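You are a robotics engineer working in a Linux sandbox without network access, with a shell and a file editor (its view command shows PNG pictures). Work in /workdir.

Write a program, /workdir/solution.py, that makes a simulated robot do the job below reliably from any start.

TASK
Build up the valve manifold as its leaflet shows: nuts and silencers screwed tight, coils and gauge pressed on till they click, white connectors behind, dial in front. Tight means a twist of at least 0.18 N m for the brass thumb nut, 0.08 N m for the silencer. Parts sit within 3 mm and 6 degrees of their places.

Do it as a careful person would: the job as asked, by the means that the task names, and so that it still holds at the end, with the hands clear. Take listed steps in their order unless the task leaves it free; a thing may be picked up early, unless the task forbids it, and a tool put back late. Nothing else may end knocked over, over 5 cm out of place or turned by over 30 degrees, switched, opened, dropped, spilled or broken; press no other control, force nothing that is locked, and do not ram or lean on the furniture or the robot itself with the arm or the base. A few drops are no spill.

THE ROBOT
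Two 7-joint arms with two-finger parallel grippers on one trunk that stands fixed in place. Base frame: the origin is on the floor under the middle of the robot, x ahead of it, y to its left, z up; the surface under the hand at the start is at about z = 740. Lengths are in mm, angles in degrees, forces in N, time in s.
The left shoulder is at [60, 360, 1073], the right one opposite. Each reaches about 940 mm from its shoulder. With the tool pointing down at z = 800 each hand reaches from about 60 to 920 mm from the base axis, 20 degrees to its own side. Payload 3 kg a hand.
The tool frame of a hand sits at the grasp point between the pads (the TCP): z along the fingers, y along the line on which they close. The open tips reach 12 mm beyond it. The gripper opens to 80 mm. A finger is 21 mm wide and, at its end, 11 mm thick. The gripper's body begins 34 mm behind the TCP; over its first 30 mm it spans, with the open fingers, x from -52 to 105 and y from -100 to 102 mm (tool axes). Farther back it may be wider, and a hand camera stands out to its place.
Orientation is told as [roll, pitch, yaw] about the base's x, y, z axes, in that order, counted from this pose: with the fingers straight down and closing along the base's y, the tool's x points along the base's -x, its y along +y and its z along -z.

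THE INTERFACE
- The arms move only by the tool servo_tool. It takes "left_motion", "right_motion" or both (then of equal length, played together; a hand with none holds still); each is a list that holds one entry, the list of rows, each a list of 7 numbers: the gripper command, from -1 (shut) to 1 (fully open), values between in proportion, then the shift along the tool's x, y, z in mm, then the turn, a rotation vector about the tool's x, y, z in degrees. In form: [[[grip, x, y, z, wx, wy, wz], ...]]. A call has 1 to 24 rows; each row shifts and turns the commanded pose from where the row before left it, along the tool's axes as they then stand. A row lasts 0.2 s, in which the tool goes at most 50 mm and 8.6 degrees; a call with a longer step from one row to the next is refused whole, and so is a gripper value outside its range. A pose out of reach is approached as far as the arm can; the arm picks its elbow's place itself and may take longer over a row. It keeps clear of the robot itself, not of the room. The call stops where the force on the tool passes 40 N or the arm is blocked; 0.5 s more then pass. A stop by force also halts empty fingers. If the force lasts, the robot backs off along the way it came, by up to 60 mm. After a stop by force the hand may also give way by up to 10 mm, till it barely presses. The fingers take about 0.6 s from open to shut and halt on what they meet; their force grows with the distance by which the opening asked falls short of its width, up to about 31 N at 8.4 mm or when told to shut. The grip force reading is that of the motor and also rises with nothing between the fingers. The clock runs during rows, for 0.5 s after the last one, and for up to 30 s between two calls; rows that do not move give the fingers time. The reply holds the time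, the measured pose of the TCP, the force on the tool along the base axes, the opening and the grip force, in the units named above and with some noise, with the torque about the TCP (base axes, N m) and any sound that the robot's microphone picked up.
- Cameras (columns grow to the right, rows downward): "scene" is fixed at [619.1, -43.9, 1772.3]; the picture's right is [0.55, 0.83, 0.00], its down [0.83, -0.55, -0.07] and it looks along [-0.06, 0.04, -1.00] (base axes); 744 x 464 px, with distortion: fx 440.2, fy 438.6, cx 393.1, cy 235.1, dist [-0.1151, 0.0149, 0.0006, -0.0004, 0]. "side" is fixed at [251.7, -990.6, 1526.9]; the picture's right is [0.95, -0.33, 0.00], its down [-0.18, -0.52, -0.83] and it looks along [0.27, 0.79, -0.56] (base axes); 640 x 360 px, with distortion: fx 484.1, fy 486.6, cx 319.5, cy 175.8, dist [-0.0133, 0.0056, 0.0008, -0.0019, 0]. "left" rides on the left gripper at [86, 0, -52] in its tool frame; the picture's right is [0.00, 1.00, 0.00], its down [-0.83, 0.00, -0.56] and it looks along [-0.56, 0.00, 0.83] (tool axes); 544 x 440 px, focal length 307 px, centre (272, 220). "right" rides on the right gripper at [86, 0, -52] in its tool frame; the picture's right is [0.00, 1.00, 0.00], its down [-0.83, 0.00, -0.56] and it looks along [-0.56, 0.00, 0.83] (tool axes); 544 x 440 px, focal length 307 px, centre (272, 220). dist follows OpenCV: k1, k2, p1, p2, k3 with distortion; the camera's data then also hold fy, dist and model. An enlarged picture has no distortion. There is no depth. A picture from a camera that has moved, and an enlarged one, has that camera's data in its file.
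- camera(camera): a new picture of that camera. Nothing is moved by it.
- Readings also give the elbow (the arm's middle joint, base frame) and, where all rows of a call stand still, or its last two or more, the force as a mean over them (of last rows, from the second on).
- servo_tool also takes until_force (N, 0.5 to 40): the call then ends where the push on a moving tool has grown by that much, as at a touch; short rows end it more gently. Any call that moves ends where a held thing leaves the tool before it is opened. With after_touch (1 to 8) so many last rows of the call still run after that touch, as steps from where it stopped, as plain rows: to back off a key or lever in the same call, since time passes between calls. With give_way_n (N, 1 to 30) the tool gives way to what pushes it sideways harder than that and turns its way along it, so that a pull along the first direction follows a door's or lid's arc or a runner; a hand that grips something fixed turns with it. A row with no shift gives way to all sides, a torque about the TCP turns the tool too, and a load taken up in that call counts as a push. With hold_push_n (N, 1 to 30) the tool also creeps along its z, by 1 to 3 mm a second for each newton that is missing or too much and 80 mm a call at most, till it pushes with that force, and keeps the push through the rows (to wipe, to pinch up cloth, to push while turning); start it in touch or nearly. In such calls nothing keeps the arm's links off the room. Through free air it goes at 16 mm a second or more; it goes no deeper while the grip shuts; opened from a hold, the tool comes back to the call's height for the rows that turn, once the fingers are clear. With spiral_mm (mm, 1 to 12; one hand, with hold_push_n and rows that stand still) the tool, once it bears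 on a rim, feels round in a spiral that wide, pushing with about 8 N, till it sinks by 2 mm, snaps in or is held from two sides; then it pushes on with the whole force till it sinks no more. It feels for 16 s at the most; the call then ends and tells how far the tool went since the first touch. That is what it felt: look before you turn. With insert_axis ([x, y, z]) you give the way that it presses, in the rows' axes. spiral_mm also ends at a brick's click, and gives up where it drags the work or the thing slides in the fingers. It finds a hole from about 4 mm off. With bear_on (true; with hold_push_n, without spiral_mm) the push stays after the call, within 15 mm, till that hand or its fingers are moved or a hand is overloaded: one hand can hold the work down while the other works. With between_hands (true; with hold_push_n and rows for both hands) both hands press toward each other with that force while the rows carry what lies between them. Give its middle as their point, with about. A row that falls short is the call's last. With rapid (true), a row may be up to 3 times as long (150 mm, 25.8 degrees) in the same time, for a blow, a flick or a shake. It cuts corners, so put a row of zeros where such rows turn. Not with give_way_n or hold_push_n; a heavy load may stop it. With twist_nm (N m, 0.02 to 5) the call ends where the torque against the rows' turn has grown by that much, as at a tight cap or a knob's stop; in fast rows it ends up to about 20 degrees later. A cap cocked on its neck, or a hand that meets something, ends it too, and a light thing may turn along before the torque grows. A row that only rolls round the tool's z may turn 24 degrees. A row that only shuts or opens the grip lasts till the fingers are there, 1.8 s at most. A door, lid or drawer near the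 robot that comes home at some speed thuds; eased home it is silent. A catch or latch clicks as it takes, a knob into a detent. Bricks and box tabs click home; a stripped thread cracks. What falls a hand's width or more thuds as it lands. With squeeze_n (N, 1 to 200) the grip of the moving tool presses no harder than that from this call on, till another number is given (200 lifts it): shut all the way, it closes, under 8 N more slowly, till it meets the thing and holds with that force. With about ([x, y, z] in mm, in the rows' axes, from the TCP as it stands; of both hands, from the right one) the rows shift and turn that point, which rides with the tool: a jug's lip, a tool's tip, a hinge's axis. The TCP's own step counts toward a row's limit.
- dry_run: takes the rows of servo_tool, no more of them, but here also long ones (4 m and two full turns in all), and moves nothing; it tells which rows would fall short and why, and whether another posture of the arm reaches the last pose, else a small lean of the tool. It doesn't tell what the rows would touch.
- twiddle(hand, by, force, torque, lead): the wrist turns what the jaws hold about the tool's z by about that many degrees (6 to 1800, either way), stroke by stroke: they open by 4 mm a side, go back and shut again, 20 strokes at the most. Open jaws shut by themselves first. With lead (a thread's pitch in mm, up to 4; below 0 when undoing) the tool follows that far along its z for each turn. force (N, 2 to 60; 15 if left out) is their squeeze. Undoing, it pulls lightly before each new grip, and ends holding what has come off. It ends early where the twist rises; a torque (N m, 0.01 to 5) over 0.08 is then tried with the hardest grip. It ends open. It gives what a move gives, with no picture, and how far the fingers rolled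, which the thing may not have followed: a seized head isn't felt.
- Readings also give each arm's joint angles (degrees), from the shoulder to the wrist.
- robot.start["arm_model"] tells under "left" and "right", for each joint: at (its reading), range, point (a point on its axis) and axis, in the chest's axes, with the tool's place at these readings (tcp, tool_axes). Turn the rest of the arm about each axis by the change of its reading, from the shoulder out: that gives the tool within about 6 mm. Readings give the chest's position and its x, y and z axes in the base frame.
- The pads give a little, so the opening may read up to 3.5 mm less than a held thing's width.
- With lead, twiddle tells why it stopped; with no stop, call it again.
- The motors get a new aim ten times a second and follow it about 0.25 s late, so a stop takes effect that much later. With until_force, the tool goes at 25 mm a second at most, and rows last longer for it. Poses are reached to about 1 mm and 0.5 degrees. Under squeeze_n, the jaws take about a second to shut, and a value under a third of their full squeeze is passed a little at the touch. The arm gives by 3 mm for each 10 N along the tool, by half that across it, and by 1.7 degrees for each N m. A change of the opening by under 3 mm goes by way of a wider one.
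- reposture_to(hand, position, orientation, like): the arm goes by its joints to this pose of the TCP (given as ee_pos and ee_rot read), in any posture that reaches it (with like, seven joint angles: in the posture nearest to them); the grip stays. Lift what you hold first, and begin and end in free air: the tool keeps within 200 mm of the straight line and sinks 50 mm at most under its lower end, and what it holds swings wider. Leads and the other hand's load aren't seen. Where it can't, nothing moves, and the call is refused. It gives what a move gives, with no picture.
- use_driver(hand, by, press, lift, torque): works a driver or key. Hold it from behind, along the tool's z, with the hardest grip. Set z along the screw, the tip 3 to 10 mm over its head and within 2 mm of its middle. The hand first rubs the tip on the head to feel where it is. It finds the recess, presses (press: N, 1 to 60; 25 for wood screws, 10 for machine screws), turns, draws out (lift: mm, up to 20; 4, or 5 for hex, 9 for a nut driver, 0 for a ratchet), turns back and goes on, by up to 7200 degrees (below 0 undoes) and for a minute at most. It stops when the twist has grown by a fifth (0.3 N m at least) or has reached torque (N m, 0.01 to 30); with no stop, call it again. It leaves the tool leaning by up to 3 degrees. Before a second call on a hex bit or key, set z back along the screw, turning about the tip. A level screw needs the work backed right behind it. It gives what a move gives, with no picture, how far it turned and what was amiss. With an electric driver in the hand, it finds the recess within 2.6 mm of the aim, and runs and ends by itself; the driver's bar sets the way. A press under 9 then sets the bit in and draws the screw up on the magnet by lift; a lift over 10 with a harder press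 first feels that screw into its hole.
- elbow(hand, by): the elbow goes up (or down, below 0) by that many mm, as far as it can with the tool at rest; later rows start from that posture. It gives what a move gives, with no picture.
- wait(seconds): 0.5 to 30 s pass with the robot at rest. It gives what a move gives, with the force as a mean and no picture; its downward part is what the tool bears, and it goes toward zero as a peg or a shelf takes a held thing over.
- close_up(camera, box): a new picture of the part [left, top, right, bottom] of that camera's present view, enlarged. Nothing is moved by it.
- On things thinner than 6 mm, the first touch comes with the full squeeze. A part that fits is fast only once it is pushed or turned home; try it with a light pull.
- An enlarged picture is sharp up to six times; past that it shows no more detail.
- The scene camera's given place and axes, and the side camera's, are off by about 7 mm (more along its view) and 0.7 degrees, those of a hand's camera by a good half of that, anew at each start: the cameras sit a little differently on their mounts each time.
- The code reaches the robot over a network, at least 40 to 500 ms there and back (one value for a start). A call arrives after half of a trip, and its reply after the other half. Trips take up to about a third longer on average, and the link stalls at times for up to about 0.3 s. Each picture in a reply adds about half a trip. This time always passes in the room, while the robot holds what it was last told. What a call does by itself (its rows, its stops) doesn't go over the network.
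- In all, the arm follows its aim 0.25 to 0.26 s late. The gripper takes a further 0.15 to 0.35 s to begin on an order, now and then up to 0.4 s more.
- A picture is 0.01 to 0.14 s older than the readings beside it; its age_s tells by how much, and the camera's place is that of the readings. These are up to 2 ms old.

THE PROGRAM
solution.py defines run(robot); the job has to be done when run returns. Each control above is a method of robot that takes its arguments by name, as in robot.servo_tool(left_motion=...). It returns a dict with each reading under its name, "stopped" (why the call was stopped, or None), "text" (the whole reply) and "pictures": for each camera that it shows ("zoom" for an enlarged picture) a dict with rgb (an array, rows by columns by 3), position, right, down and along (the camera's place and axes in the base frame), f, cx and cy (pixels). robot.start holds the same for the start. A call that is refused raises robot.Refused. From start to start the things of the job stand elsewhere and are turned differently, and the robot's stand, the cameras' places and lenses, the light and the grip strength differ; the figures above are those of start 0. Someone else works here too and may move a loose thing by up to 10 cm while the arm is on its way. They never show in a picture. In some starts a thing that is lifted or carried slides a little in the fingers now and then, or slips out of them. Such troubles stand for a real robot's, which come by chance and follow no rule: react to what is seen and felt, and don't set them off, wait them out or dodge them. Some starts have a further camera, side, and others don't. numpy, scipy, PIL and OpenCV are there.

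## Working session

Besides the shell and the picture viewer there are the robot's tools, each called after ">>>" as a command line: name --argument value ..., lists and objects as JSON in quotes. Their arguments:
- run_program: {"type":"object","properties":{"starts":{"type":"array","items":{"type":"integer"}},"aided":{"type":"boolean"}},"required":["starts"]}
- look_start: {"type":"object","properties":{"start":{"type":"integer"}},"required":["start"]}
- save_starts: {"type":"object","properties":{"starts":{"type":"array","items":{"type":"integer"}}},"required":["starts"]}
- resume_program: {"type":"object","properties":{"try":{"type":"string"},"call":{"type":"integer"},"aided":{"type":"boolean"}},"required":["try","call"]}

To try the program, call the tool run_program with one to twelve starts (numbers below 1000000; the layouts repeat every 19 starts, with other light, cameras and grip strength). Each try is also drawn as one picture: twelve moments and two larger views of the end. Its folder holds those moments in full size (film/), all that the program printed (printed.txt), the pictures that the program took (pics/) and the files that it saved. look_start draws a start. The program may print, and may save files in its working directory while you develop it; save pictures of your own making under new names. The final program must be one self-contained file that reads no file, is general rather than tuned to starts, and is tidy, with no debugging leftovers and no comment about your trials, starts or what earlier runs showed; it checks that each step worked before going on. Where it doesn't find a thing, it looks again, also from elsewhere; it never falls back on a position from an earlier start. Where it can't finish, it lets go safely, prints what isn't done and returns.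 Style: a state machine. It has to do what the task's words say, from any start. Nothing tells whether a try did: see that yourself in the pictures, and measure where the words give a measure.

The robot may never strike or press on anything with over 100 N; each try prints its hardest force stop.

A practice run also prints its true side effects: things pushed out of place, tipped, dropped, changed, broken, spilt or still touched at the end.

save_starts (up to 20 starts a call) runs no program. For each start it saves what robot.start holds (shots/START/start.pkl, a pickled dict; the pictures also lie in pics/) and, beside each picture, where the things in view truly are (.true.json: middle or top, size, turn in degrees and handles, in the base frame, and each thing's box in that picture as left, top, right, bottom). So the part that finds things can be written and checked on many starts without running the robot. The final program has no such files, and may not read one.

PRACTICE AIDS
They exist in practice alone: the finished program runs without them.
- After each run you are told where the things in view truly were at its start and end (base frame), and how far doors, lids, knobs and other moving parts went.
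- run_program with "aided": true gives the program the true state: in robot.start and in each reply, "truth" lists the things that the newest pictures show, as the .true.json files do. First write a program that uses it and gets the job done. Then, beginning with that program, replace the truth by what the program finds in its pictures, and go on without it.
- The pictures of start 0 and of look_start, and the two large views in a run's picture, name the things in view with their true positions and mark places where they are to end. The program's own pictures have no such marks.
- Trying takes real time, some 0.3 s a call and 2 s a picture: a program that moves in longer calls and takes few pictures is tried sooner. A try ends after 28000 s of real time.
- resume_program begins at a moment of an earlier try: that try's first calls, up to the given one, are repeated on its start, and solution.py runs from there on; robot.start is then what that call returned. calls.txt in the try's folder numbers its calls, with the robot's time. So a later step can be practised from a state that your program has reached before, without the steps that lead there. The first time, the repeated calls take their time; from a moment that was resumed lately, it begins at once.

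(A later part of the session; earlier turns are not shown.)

```bash
cd /workdir; cat src/60_hand.py
```

```text
# ---------------------------------------------------------------- hands

SAFE_Z = 845.0
TIP, PAD_HALF, WIDE_OPEN = 12.0, 10.5, 80.0
# A finger is thin from its tip to the knuckle, and thick behind that.
THIN, THICK, KNUCKLE = 11.8, 22.4, -5.0
BODY_BOXES = np.array([[(-30, 30), (-102, 102), (-110, -33)], [(-52, -28), (-16, 16), (-82, -44)],
                       [(70, 108), (-16, 16), (-85, -47)], [(30, 75), (-8, 8), (-112, -66)],
                       [(-72, 72), (-72, 72), (-150, -112)], [(-50, 50), (-50, 50), (-300, -105)]], float)
BODY_BALLS, BALL_RADIUS = np.array([(0, -55, -72.0), (0, 55, -79.5)]), 50.0
BODY_POINTS = np.concatenate([box(*sides).skin(25) for sides in BODY_BOXES])
NO_LOAD = np.zeros((0, 3))
# The share of a hand's miss that is taken for drift of its aim; the rest is the joints' coarseness.
DRIFT_GAIN = 0.3


def finger_points(opening):
    half = opening / 2
    return np.array([(x, sign * y, z) for x in (-PAD_HALF, PAD_HALF) for sign in (-1, 1)
                     for y, z in ((half, TIP), (half + THIN, TIP), (half + THICK, KNUCKLE))])


class Hand:
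    """One arm with its gripper and camera."""

    def __init__(self, robot, side):
        self.robot, self.side = robot, side
        self.outward = 1 if side == "left" else -1
        self.shoulder = np.array(robot.start["chest position"]) + robot.start["arm_model"][side]["point"][0]
        self.balls = BODY_BALLS * (1, self.outward, 1)
        self.park = placed(tool_down(), (450, 400 * self.outward, 1000))
        self.lens, self.sounds, self.load = Lens(), "", NO_LOAD
        self.read(robot.start)
        self.aim, self.grip = self.pose.copy(), WIDE_OPEN

    def read(self, reply):
        self.pose = shift(*reply[self.side + "_ee_pos"])
        angles = Rotation.from_euler("xyz", reply[self.side + "_ee_rot"], degrees=True)
        self.pose[:3, :3] = angles.as_matrix() @ DOWN[:3, :3]
        self.opening = reply[self.side + "_gripper_width"]
        self.torque = reply[self.side + "_wrist_torque"][2]
        self.stopped = reply.get("stopped")
        self.sounds += "".join(re.findall(r"^heard:.*", reply["text"], re.MULTILINE))

    def lean_and_roll(self, pose):
        """An orientation as a lean from straight down and a yaw, and the middle of the wrist's range of yaws."""
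        lean = swing(-UP, pose[:3, 2])
        yaw = heading(-(turn(*-lean) @ pose)[:3, 0])
        middle = heading(pose[:3, 3] - self.shoulder) - 45 * self.outward
        return lean, (yaw - middle + 180) % 360 - 180 + middle, middle

    def reaches(self, pose):
        _, yaw, middle = self.lean_and_roll(pose)
        wrist = apply(inverse(pose @ shift(z=-210)), self.shoulder)
        stretch = math.hypot(math.hypot(wrist[0], wrist[1]) - 88, wrist[2])
        return stretch < 708 and abs(yaw - middle) < 152

    def outline(self, pose):
        """Points on the hand, its open fingers and what it carries."""
        return apply(pose, np.concatenate([BODY_POINTS, finger_points(WIDE_OPEN), self.load]))

    def raised(self, pose):
        """The pose, lifted if need be till the hand and its load clear all the parts."""
        return shift(z=max(SAFE_Z - self.outline(pose)[:, 2].min(), 0)) @ pose

    def facing(self, point, away, orientation):
        """The pose in which the camera has the point in its middle, that far away."""
        camera = placed(orientation, 0) @ self.lens.mount
        return placed(orientation, point - away * camera[:3, 2] - camera[:3, 3])

    def path(self, poses, step, angle=7.5, ease=False):
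        """Poses in short steps from the present aim through the given ones; with ease, the last grow shorter."""
        for start, end in zip([self.aim, *poses], poses):
            (lean0, yaw0, _), (lean1, yaw1, _) = self.lean_and_roll(start), self.lean_and_roll(end)
            turning = np.linalg.norm(lean1 - lean0) + abs(yaw1 - yaw0)
            count = math.ceil(max(distance(start, end) / step, turning / angle, 0.5))
            shares = np.arange(1, count + 1.0)
            if ease and end is poses[-1]:
                shares = np.r_[shares[:-1], count - vec(0.45, 0.15, 0.03, 0)]
            for share in shares / count:
                yield placed(turn(*(lean0 + share * (lean1 - lean0))) @ tool_down(yaw0 + share * (yaw1 - yaw0)),
                             start[:3, 3] + share * (end - start)[:3, 3])

    def row(self, *change):
        return [float(value) for value in (2 * self.grip / WIDE_OPEN - 1, *(change or [0] * 6))]

    def rows(self, path):
        poses = [self.aim, *path]
        changes = [inverse(start) @ end for start, end in zip(poses, poses[1:])]
        return [self.row(*change[:3, 3], *rotation_vector(change)) for change in changes]

    def play(self, rows, **options):
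        """Runs rows of any number; tells whether they were stopped."""
        for first in range(0, len(rows), 24):
            batch = rows[first:first + 24]
            self.read(self.robot.servo_tool(**{self.side + "_motion": [batch]}, **options))
            for row in batch:
                self.aim = self.aim @ shift(*row[1:4]) @ turn(*row[4:])
            if self.stopped:
                self.aim = self.pose.copy()
                break
        return bool(self.stopped)

    def can_follow(self, poses):
        rows = self.rows(self.path(poses, 250, 70))
        return "short" not in self.robot.dry_run(**{self.side + "_motion": [rows]})["text"]

    def move(self, *poses, step=40.0):
        """Goes through these poses in free air and comes to rest at the last."""
        goal = poses[-1]
        if not self.play(self.rows(self.path(poses, step, ease=True)) + [self.row()] * 2):
            self.aim = blend(self.aim, self.pose, DRIFT_GAIN)
            self.settle(goal, 1.8)
        if self.stopped or distance(self.pose, goal) > 5 or twist(self.pose, goal) > 3:
            raise Trouble(f"the {self.side} hand did not get to {goal[:3, 3].round()}")

    def settle(self, goal, tolerance=1.1):
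        """Takes out what is left between the hand and a pose close by."""
        for _ in range(3):
            if self.stopped or max(distance(self.pose, goal), 2 * twist(self.pose, goal)) < tolerance:
                break
            self.aim = blend(self.aim, self.pose, 0.5)
            self.feel(goal, 8, 4)

    def feel(self, goal, force, step):
        """Creeps toward a pose; tells whether the hand met something on the way."""
        start, line = self.aim, (goal - self.aim)[:3, 3]
        if not self.play(self.rows(self.path([goal], step)) + [self.row()], until_force=force):
            self.aim = blend(self.aim, self.pose, DRIFT_GAIN)
        elif "row's line" in self.stopped:
            self.aim = blend(start, goal, np.clip((self.pose - start)[:3, 3] @ line / (line @ line + 1e-6), 0, 1))
        return bool(self.stopped)

    def rub(self, offsets, push):
        """Goes through level offsets from the present aim while pushing straight down."""
        path = [shift(*offset[:2]) @ self.aim for offset in offsets]
        downward = [float(value) for value in -self.aim[2, :3]]
        if not self.play(self.rows(path), hold_push_n=push, insert_axis=downward):
            self.aim[2, 3] = self.pose[2, 3]

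    def roll(self, angle, **options):
        """Turns about the tool's z, clockwise from behind; tells whether that was stopped."""
        count = math.ceil(abs(angle) / 20 + 1e-6)
        return self.play([self.row(0, 0, 0, 0, 0, angle / count)] * count, **options)

    def mean_torque(self):
        readings = []
        for _ in range(4):
            self.play([self.row()] * 2)
            readings.append(self.torque)
        return np.mean(readings)

    def set_grip(self, opening, **options):
        self.grip = min(opening, WIDE_OPEN)
        self.play([self.row()] * 3, **options)

    def holds(self, width):
        return width - 3.5 < self.opening < width + 1.5

    def look(self, point=None, span=None):
        """A picture; with a point, enlarged so that it shows span mm around it."""
        if point is None:
            picture = self.robot.camera(camera=self.side)["pictures"][self.side]
        else:
            local = apply(inverse(self.pose @ self.lens.mount), point)
            size = PICTURE_SIZE * np.clip(span * FOCAL / local[2] / PICTURE_SIZE[1], 1 / 6, 0.98)
            corner = np.clip((PICTURE_SIZE - size) / 2 + FOCAL * local[:2] / local[2], 0, PICTURE_SIZE - size)
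            edges = [int(value) for value in (*corner, *(corner + size))]
            picture = self.robot.close_up(camera=self.side, box=edges)["pictures"]["zoom"]
        axes = np.stack([picture[name] for name in ("right", "down", "along")], axis=1)
        tool = np.eye(4)
        tool[:3, :3] = Rotation.from_matrix(axes @ CAMERA_IN_TOOL[:3, :3].T).as_matrix()
        tool[:3, 3] = picture["position"] - apply(tool, CAMERA_IN_TOOL[:3, 3])
        return View(self.lens, tool, self.opening, picture)


# ---------------------------------------------------------------- routes and viewpoints

def leaflet_room(scene, hand, pose, points):
    return min(scene.leaflet_gap(points), scene.leaflet_gap(apply(pose, hand.balls)) - BALL_RADIUS)


def is_clear(scene, hand, pose, margin):
    """Whether the hand reaches a pose, above the parts and off the leaflet."""
    points = hand.outline(pose)
    return hand.reaches(pose) and points[:, 2].min() > SAFE_Z - 8 and leaflet_room(scene, hand, pose, points) > margin


def route(scene, hand, goal):
    """Waypoints from one raised pose to another."""
    ends = [leaflet_room(scene, hand, pose, hand.outline(pose)) for pose in (hand.aim, goal)]
    margin = min(20, min(ends) - 1)
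    for back, rise in ((0, 0), (0, 30), (45, 0), (45, 40), (100, 50), (170, 80)):
        detour = shift(-back, 0, rise)
        way = [detour @ hand.aim, detour @ goal, goal] if back or rise else [goal]
        if all(is_clear(scene, hand, pose, margin) for pose in list(hand.path(way, 30, 12))[1:-1]):
            return way
    raise Trouble(f"no way for the {hand.side} hand to {goal[:3, 3].round()}")


def viewpoint(scene, hand, points, others, taken, away):
    """A pose from which the hand's camera sees most of the points, and otherwise than from the poses taken."""
    centre, options = points.mean(axis=0), []
    sights = [(pose @ hand.lens.mount)[:3, 3] - centre for pose in taken]
    near_yaw = hand.lean_and_roll(taken[0] if taken else hand.aim)[1]
    for yaw, pitch in itertools.product(range(-150, 151, 30), (-22, 0, 22)):
        pose = hand.raised(hand.facing(centre, away, tool_down(yaw, pitch)))
        if is_clear(scene, hand, pose, 20):
            view = View(hand.lens, pose, WIDE_OPEN)
            apart = min((angle_between(view.camera[:3, 3] - centre, sight) for sight in sights), default=90)
            turning = abs(hand.lean_and_roll(pose)[1] - near_yaw)
            options.append((2.5 * ramp(apart, 38, 10) - 3 * in_sight(view, points, others).mean()
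                            + turning / 250 + abs(pitch) / 100 + RANDOM.uniform(0, 0.15), pose))
    if not options:
        raise Trouble(f"the {hand.side} hand can't look at {centre.round()}")
    return min(options, key=lambda option: option[0])[1]
```

```bash
cd /workdir; cat src/65_plan.py
```

```text
# ---------------------------------------------------------------- choosing grasps

BACK = 45.0
RELEASE = 3.6
MOST_LEAN = 56.0
PAD_POINTS = plane_grid(np.linspace(-9.6, 9.6, 13), np.arange(-2.75, TIP, 0.5)).reshape(-1, 3)[:, [0, 2, 1]]


def body_gap(hand, local):
    """How far points, given in the tool's axes, stay from the hand's body as it comes along its z."""
    local = local[local[:, 2] < -5]
    if not len(local):
        return 20.0
    aside = abs(local[:, None, :2] - BODY_BOXES[:, :2].mean(axis=2)) - np.ptp(BODY_BOXES[:, :2], axis=2) / 2
    boxes = np.maximum(aside.max(axis=2), local[:, 2:] - BODY_BOXES[:, 2, 1])
    offsets = local[:, None] - hand.balls
    offsets[..., 2] = np.maximum(offsets[..., 2], 0)
    return min(boxes.min(), np.linalg.norm(offsets, axis=2).min() - BALL_RADIUS)


def finger_gap(local, width, opening):
    """The same for the room that the fingers need to shut on that width; their tips may just touch."""
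    x, y, z = abs(local[:, 0]), abs(local[:, 1]), local[:, 2]
    inside = np.maximum(x - PAD_HALF, width / 2 - y)
    tips = np.maximum(y - opening / 2 - THIN, 2 * (z - TIP + 1.3))
    links = np.maximum(y - opening / 2 - THICK, z - KNUCKLE)
    return np.maximum(inside, np.minimum(tips, links)).min(initial=20.0)


def lean_of(pose):
    return angle_between(pose[:3, 2], -UP)


def hand_cost(scene, hand, pose, cloud, width, opening):
    """How awkward a pose is for a hand; infinite where it doesn't reach or would touch something."""
    back = pose @ shift(z=-BACK)
    if not hand.reaches(pose) or not hand.reaches(back):
        return math.inf
    body, fingers = apply(pose, BODY_POINTS), apply(pose, finger_points(opening))
    room = min(body[:, 2].min() - TABLE_Z, apply(pose, hand.balls)[:, 2].min() - BALL_RADIUS - TABLE_Z,
               leaflet_room(scene, hand, pose, body) - 3, scene.leaflet_gap(fingers) + 1,
               leaflet_room(scene, hand, back, apply(back, BODY_POINTS)) - 3)
    if room < 2 or fingers[:, 2].min() < TABLE_Z - 0.6:
        return math.inf
    local = apply(inverse(pose), cloud)
    tight = finger_gap(local, width, opening)
    room = min(room, body_gap(hand, local)) if tight > 0.6 else 0
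    if room < 1:
        return math.inf
    _, yaw, middle = hand.lean_and_roll(pose)
    low = body[body[:, 2] < TABLE_Z + 125]
    trespass = abs(apply(inverse(scene.manifold), low)[:, 1]).max(initial=0) - 340
    across = -hand.outward * pose[1, 3]
    shunned = sum(ramp(twist(pose, other), 30, 10) for other in scene.shunned if distance(pose, other) < 10)
    return (4 * ramp(tight, 3, 0.6) ** 2 + 1.5 * ramp(room, 8, 1) + (lean_of(pose) / 25) ** 2
            + 0.5 * (abs(yaw - middle - 45 * hand.outward) / 120) ** 2
            + 3 * ramp(trespass, 0, 100) + ramp(across, 0, 400) + 5 * shunned)


@dataclasses.dataclass
class Grasp:
    pose: np.ndarray        # of the tool, in the part's frame
    contact: np.ndarray     # the middle of where the pads touch, in the tool's frame
    width: float
    opening: float
    cost: float


# For each way to shut on a part: its heading in the part's frame, the width there,
# the points to aim at, and how far the fingertips may pass them.
BODY_HOLDS = [(0, 20, [(x, 0, 12) for x in (-4, 0, -10, 6, -17, 14)], (0, -3.5, 5, 9.5)),
              (90, 56, [(0, y, 12) for y in (0, -5, 5)], (0, -3.5, 5, 9.5))]
HOLDS = {
    "gasket": [(0, 20, [(x, 0, 1) for x in (0, 6, 12, 18, 23)], (1, 2.5, 4.5)),
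               (90, 56, [(0, y, 1) for y in (0, 5, 9)], (1, 2.5, 4.5))],
    "blue valve": BODY_HOLDS, "yellow valve": BODY_HOLDS, "red valve": BODY_HOLDS, "block": BODY_HOLDS,
    "bar": [(90, 18, [(0, y, 4) for y in (0, 8, 16, 22, 30, 45, 60, 75, 88)], (3, 1))],
    "nut": [(0, 25.4, [(0, 0, 10)], (7.5, 4))],
    "coil": [(0, 22, [(x, 0, 12) for x in (0, -4, 4)], (0, -3.5, 5, 9.5)), (90, 29.7, [(3.85, 0, 12)], (1, -2, 6))],
    "silencer": [(0, 21.8, [(0, 0, z) for z in (22, 16)], (6, 1, 10))],
    "gauge": [(90, 20, [(0, 0, 30.3)], (4, -2, -8)), (0, 40, [(x, 0, 30.3) for x in (0, 3, -3, 6, -6)], (8, 4))],
}


@functools.cache
def grasps(kind):
    """All the grasps whose pads get a fair hold of the part."""
    shape, found = SHAPES[kind], []
    for closing, width, points, depths in HOLDS[kind]:
        family = []
        for point, depth, pitch in itertools.product(points, depths, np.arange(-180, 180, 7.5)):
            slant = math.radians((pitch + 45) % 90 - 45)
            ahead = (depth - PAD_HALF * abs(math.sin(slant))) / math.cos(slant) - TIP
            pose = shift(*point) @ tool_down(closing, pitch) @ shift(z=ahead)
            touched = [shape.gap(apply(pose, PAD_POINTS + (0, sign * (width / 2 - 0.7), 0))) < 0 for sign in (-1, 1)]
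            pressed = PAD_POINTS[touched[0] & touched[1]]
            if len(pressed) > 3:
                family.append((pose, len(pressed), pressed.mean(axis=0)))
        most = np.percentile([count for _, count, _ in family], 90)
        for (pose, count, contact), flip in itertools.product(family, HALF_TURNS):
            view = View(Lens(), pose @ flip, width)
            lever = np.linalg.norm((apply(pose, contact) - shape.centre)[:2])
            cost = (4 * max(1 - count / most, 0) ** 2 + min((lever / 18) ** 2, lever / 14) + 0.9 * (width > 29)
                    + 2 * (not view.covers(view.project(shape.corners), 15).any()))
            if count > 0.1 * most:
                found += [Grasp(pose @ flip, apply(flip, contact), width, width + 2 * play, cost + extra)
                          for play, extra in ((5, 0), (2, 1))]
    return found


def free_yaws(scene, hands, part, position, width, opening):
    """The hand that can turn farthest while it points down at the part, and its first and last yaw."""
    cloud, options = scene.cloud(position, part), []
    for hand in hands:
        yaws = hand.lean_and_roll(placed(DOWN, position))[2] + np.arange(140, -141, -10)
        costs = {yaw: hand_cost(scene, hand, placed(tool_down(yaw), position), cloud, width, opening) for yaw in yaws}
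        for is_free, span in itertools.groupby(yaws, lambda yaw: costs[yaw] < math.inf):
            span = list(span)
            if is_free and len(span) > 3:
                options.append((len(span) + 3 * hand.outward * np.sign(position[1]), hand, span[0], span[-1]))
    if not options:
        raise Trouble(f"no room to work on the {part.kind}")
    return max(options, key=lambda option: option[0])[1:]


# ---------------------------------------------------------------- choosing what to move

# For the parts that can be slid, how far the fingertips go for each mm that the part follows.
SLIP = {"gasket": 1.4, "bar": 1.0}
LIFTS = np.r_[0.5:6:0.5, 6:14:1.5, 16:50:4]


@dataclasses.dataclass
class Plan:
    """Which hand takes a part how, and to which seat."""

    hand: Hand
    part: Part
    grasp: Grasp
    start: np.ndarray       # the part's pose, and the same at the seat, turned to suit the grasp
    target: np.ndarray
    seat: Seat
    way_out: np.ndarray
    cost: float

    @property
    def pick(self):
        return self.start @ self.grasp.pose


def lying_over(scene, shape, pose, *without):
    """The loose parts that a shape would meet if it were lifted straight up from that pose."""
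    skin, found = apply(pose, shape.skin), []
    for other in scene.loose():
        if other not in without and np.linalg.norm((other.centre - skin.mean(0))[:2]) < shape.radius + other.shape.radius:
            local, upward = apply(inverse(other.pose), skin), other.pose[2, :3]
            below = local[(other.shape.gap(local) > -0.5) | (not without)]
            if sum((other.shape.gap(below + lift * upward) < -0.8).sum() > 2 for lift in LIFTS) > 0:
                found.append(other)
    return found


def way_out_of(scene, part):
    """The shortest sideways step after which nothing fixed is over the part, or None."""
    skin, loose = apply(part.pose, part.shape.skin), scene.loose() + [part]
    skin = skin[scene.gaps(skin, *loose) > -0.7]
    steps = [vec(0, 0, 0)]
    if not scene.floors(part.shape, part.pose):
        steps += [apply(turn(z=angle), (length, 0, 1.5)) for length in (6, 12) for angle in range(0, 360, 45)]
    for step in steps:
        stops = [step / 2, step] + [step + UP * lift for lift in LIFTS[3::3]]
        if all(scene.gaps(skin + stop, *loose).min() > -0.8 for stop in stops):
            return step
    return None if len(steps) > 1 else steps[0]


def best_plan(scene, hands, part, seats, limit=30.0):
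    """The least awkward way to bring the part to one of the seats, or None."""
    way_out, turns = way_out_of(scene, part), twins(part.kind)
    if way_out is None or not seats:
        return None
    choices = grasps(part.kind)
    axes = np.array([grasp.pose[:3, 2] for grasp in choices])
    near, own = scene.cloud(part.centre, part), apply(part.pose, part.shape.skin)
    clouds = [scene.cloud(seat.pose[:3, 3], part) for seat in seats]

    def lean_costs(pose):
        leans = np.degrees(np.arccos(np.max([-axes @ (pose @ twin)[2, :3] for twin in turns], axis=0).clip(-1, 1)))
        return np.where(leans < MOST_LEAN, (leans / 25) ** 2, math.inf)

    def pick_cost(hand, start, grasp):
        pose = start @ grasp.pose
        if lean_of(pose) > MOST_LEAN or body_gap(hand, apply(inverse(pose), own)) < 1:
            return math.inf
        return grasp.cost + hand_cost(scene, hand, pose, near, grasp.width, grasp.opening)

    end_bounds = np.transpose([seat.cost + lean_costs(seat.pose) for seat in seats])
    bounds = lean_costs(part.pose) + end_bounds.min(axis=1) + [grasp.cost for grasp in choices]
    best = None
    for k, hand in itertools.product(np.argsort(bounds), hands):
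        if bounds[k] > limit:
            break
        grasp = choices[k]
        cost, start = min(((pick_cost(hand, part.pose @ twin, grasp), part.pose @ twin) for twin in turns),
                          key=lambda option: option[0])
        lifted = shift(*(way_out + 15 * UP)) @ start @ grasp.pose
        if cost + end_bounds[k].min() > limit or hand_cost(scene, hand, lifted, near, grasp.width, grasp.width) == math.inf:
            continue
        for j, twin in itertools.product(np.argsort(end_bounds[k]), turns):
            if cost + end_bounds[k, j] > limit:
                break
            seat = seats[j]
            pose = shift(z=seat.drop) @ seat.pose @ twin @ grasp.pose
            total = cost + seat.cost + hand_cost(scene, hand, pose, clouds[j], grasp.width, grasp.width + RELEASE)
            if total < limit:
                best, limit = Plan(hand, part, grasp, start, seat.pose @ twin, seat, way_out, total), total - 0.05
    return best


def cheapest_plan(scene, hands, parts, seat, limit):
    best = None
    for part in parts:
        best = best_plan(scene, hands, part, [seat], best.cost if best else limit) or best
    return best


def elbow_room(scene, part):
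    """A function that tells how far points are from the other things, seen from above."""
    corner = scene.manifold @ shift(BENCH_FRONT - 10, -345, -MANIFOLD_HEIGHT)
    free = np.pad(np.ones((640, 380), np.uint8), 1)
    outlines = [apply(pose, solid.corners) for thing, pose in scene.things(part) for solid in thing.solids]
    for outline in outlines + [apply(scene.leaflet, LEAFLET.corners)]:
        corners = apply(inverse(corner), outline)[:, :2]
        cv2.fillConvexPoly(free, cv2.convexHull(corners.round().astype(np.int32)), 0)
    room = cv2.distanceTransform(free, cv2.DIST_L2, 3)
    return lambda points: sample(room, apply(inverse(corner), points)[..., :2])


def spare_seats(scene, part):
    """Seats for a part in each of its rests and headings, each at a roomy place of the table."""
    shape, room, seats = part.shape, elbow_room(scene, part), []
    places = apply(scene.manifold, plane_grid(np.arange(-70, 150, 8), np.arange(-290, 250, 8)).reshape(-1, 3))
    remote = np.linalg.norm(places - (part.centre + scene.manifold[:3, 3]) / 2, axis=1)
    for (rank, rest), yaw in itertools.product(enumerate(shape.rests), range(0, 360, 45)):
        orientation = turn(z=yaw) @ turn(*swing(rest + 1e-6, UP))
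        outline = apply(orientation, shape.skin[::5] - shape.centre)
        clearance = room(places[:, None] + outline).min(axis=1)
        best = (np.minimum(clearance, 45) - 0.03 * remote).argmax()
        if clearance[best] > 6:
            cost = 3 * (rank > 0) + 2 * ramp(clearance[best], 40, 6)
            pose = shape.resting(orientation, places[best])
            seats.append(Seat(part.kind, pose, entry=10, drop=4, caught=30, cost=cost, is_spare=True))
    return seats


def onward_cost(scene, hands, part, pose, seat):
    """How awkward it would be to take the part from that pose to its seat."""
    start, part.pose = part.pose, pose
    plan = best_plan(scene, hands, part, [seat], 11)
    part.pose = start
    return plan.cost if plan else math.inf


def stopovers(scene, hands, part, seat):
    """The spare seats from which the part could go on to its own."""
    costs = [(spare, onward_cost(scene, hands, part, spare.pose, seat)) for spare in spare_seats(scene, part)]
    return [dataclasses.replace(spare, cost=cost) for spare, cost in costs if cost < math.inf]


@dataclasses.dataclass
class Slide:
    """Which hand sets its shut fingertips where on a flat part, and which way it draws them."""

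    hand: Hand
    part: Part
    pick: np.ndarray
    way: np.ndarray


def fingertip_poses(scene, hands, part):
    """The hands and poses, least awkward first, that put shut fingertips on a flat part."""
    size, cloud, found = np.ptp(part.shape.corners, axis=0), scene.cloud(part.centre, part), []
    shares = plane_grid(*[np.linspace(-0.3, 0.3, 3) if side < 30 else np.linspace(-0.4, 0.4, 5) for side in size[:2]])
    for share, yaw, pitch in itertools.product(shares.reshape(-1, 3), range(0, 360, 30), (0, -12, 12, -25, 25)):
        point = apply(part.pose, part.shape.centre + share * size) + UP * size[2] / 2
        pose = placed(tool_down(yaw, pitch), point) @ shift(np.sign(pitch) * PAD_HALF, 0, -TIP)
        found += [(hand_cost(scene, hand, pose, cloud, 0, 0) + 4 * np.linalg.norm(share), hand, pose) for hand in hands]
    return [(hand, pose) for cost, hand, pose in sorted(found, key=lambda option: option[0]) if cost < 15]


def free_ways(scene, part):
    """Level ways, roomiest end first, along which the part can slide to where it lies flat on the table."""
    skin, room, found = apply(part.pose, part.shape.skin[::2]), elbow_room(scene, part), []
    skin = skin[scene.gaps(skin + UP, part) > 0] + UP
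    for angle in range(0, 360, 15):
        direction = apply(turn(z=angle), (1, 0, 0))
        for length in range(5, 150, 5):
            way = length * direction
            x, y, _ = apply(inverse(scene.manifold), part.centre + way)
            if x < BENCH_FRONT + 32 or abs(y) > 310 or scene.gaps(skin + way, part).min() < 0:
                break
            clearance = room((skin + way)[None]).min()
            if length >= 15 and clearance > 1:
                found.append((min(clearance, 25) - length / 6, way))
    return [way for _, way in sorted(found, key=lambda option: -option[0])]


def best_slide(scene, hands, part, seat=None, ways=None):
    """How to slide a flat part to a roomier place, from which it could go on to the seat; or None."""
    if part.kind not in SLIP or scene.floors(part.shape, part.pose):
        return None
    poses, options = fingertip_poses(scene, hands, part)[:60], []
    for way in free_ways(scene, part) if ways is None else ways:
        if len(options) >= (8 if seat else 1) or not poses:
            break
        if any(np.linalg.norm(way - other) < 16 for _, other, _ in options):
            continue
        stroke = unit(way) * min(np.linalg.norm(way) * SLIP[part.kind], 60)
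        cloud = scene.cloud(part.centre + stroke / 2, part)
        for hand, pose in poses:
            if all(hand_cost(scene, hand, shift(*share * stroke) @ pose, cloud, 0, 0) < 15 for share in (1, 0.67, 0.33)):
                flat = part.shape.resting(turn(z=heading(part.pose[:3, 0])), part.centre + way)
                cost = min(onward_cost(scene, hands, part, flat, seat), 15) if seat else 0
                options.append((cost + np.linalg.norm(way) / 20 + len(options) / 4, way, Slide(hand, part, pose, stroke)))
                break
    return min(options, key=lambda option: option[0])[2] if options else None


def next_plan(scene, hands, seat):
    """The next move toward filling a seat: a part straight to it, or else something set aside first."""
    parts, intruders = scene.loose(seat.kind), lying_over(scene, SHAPES[seat.kind], seat.pose)
    covers = {part: [other for other in intruders if other is not part]
              + lying_over(scene, part.shape, part.pose, part) for part in parts}
    ready = [part for part in parts if not covers[part]]

    def asides(part):
        yield best_plan(scene, hands, part, spare_seats(scene, part))
        yield best_slide(scene, hands, part)

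    def plans():
        yield cheapest_plan(scene, hands, ready, seat, 11)
        for cover in itertools.chain(*covers.values()):
            yield from asides(cover)
        for part in ready:
            yield best_slide(scene, hands, part, seat)
        yield cheapest_plan(scene, hands, ready, seat, 15)
        for part in ready:
            yield best_plan(scene, hands, part, stopovers(scene, hands, part, seat), 20)
        yield cheapest_plan(scene, hands, parts, seat, 30)
        for part in parts:
            skin = apply(part.pose, part.shape.skin)
            gaps = {other: other.shape.gap(apply(inverse(other.pose), skin)).min() for other in scene.loose()}
            for other in sorted(gaps, key=gaps.get):
                if other is not part and gaps[other] < 35:
                    yield from asides(other)

    return next(filter(None, plans()), None)
```

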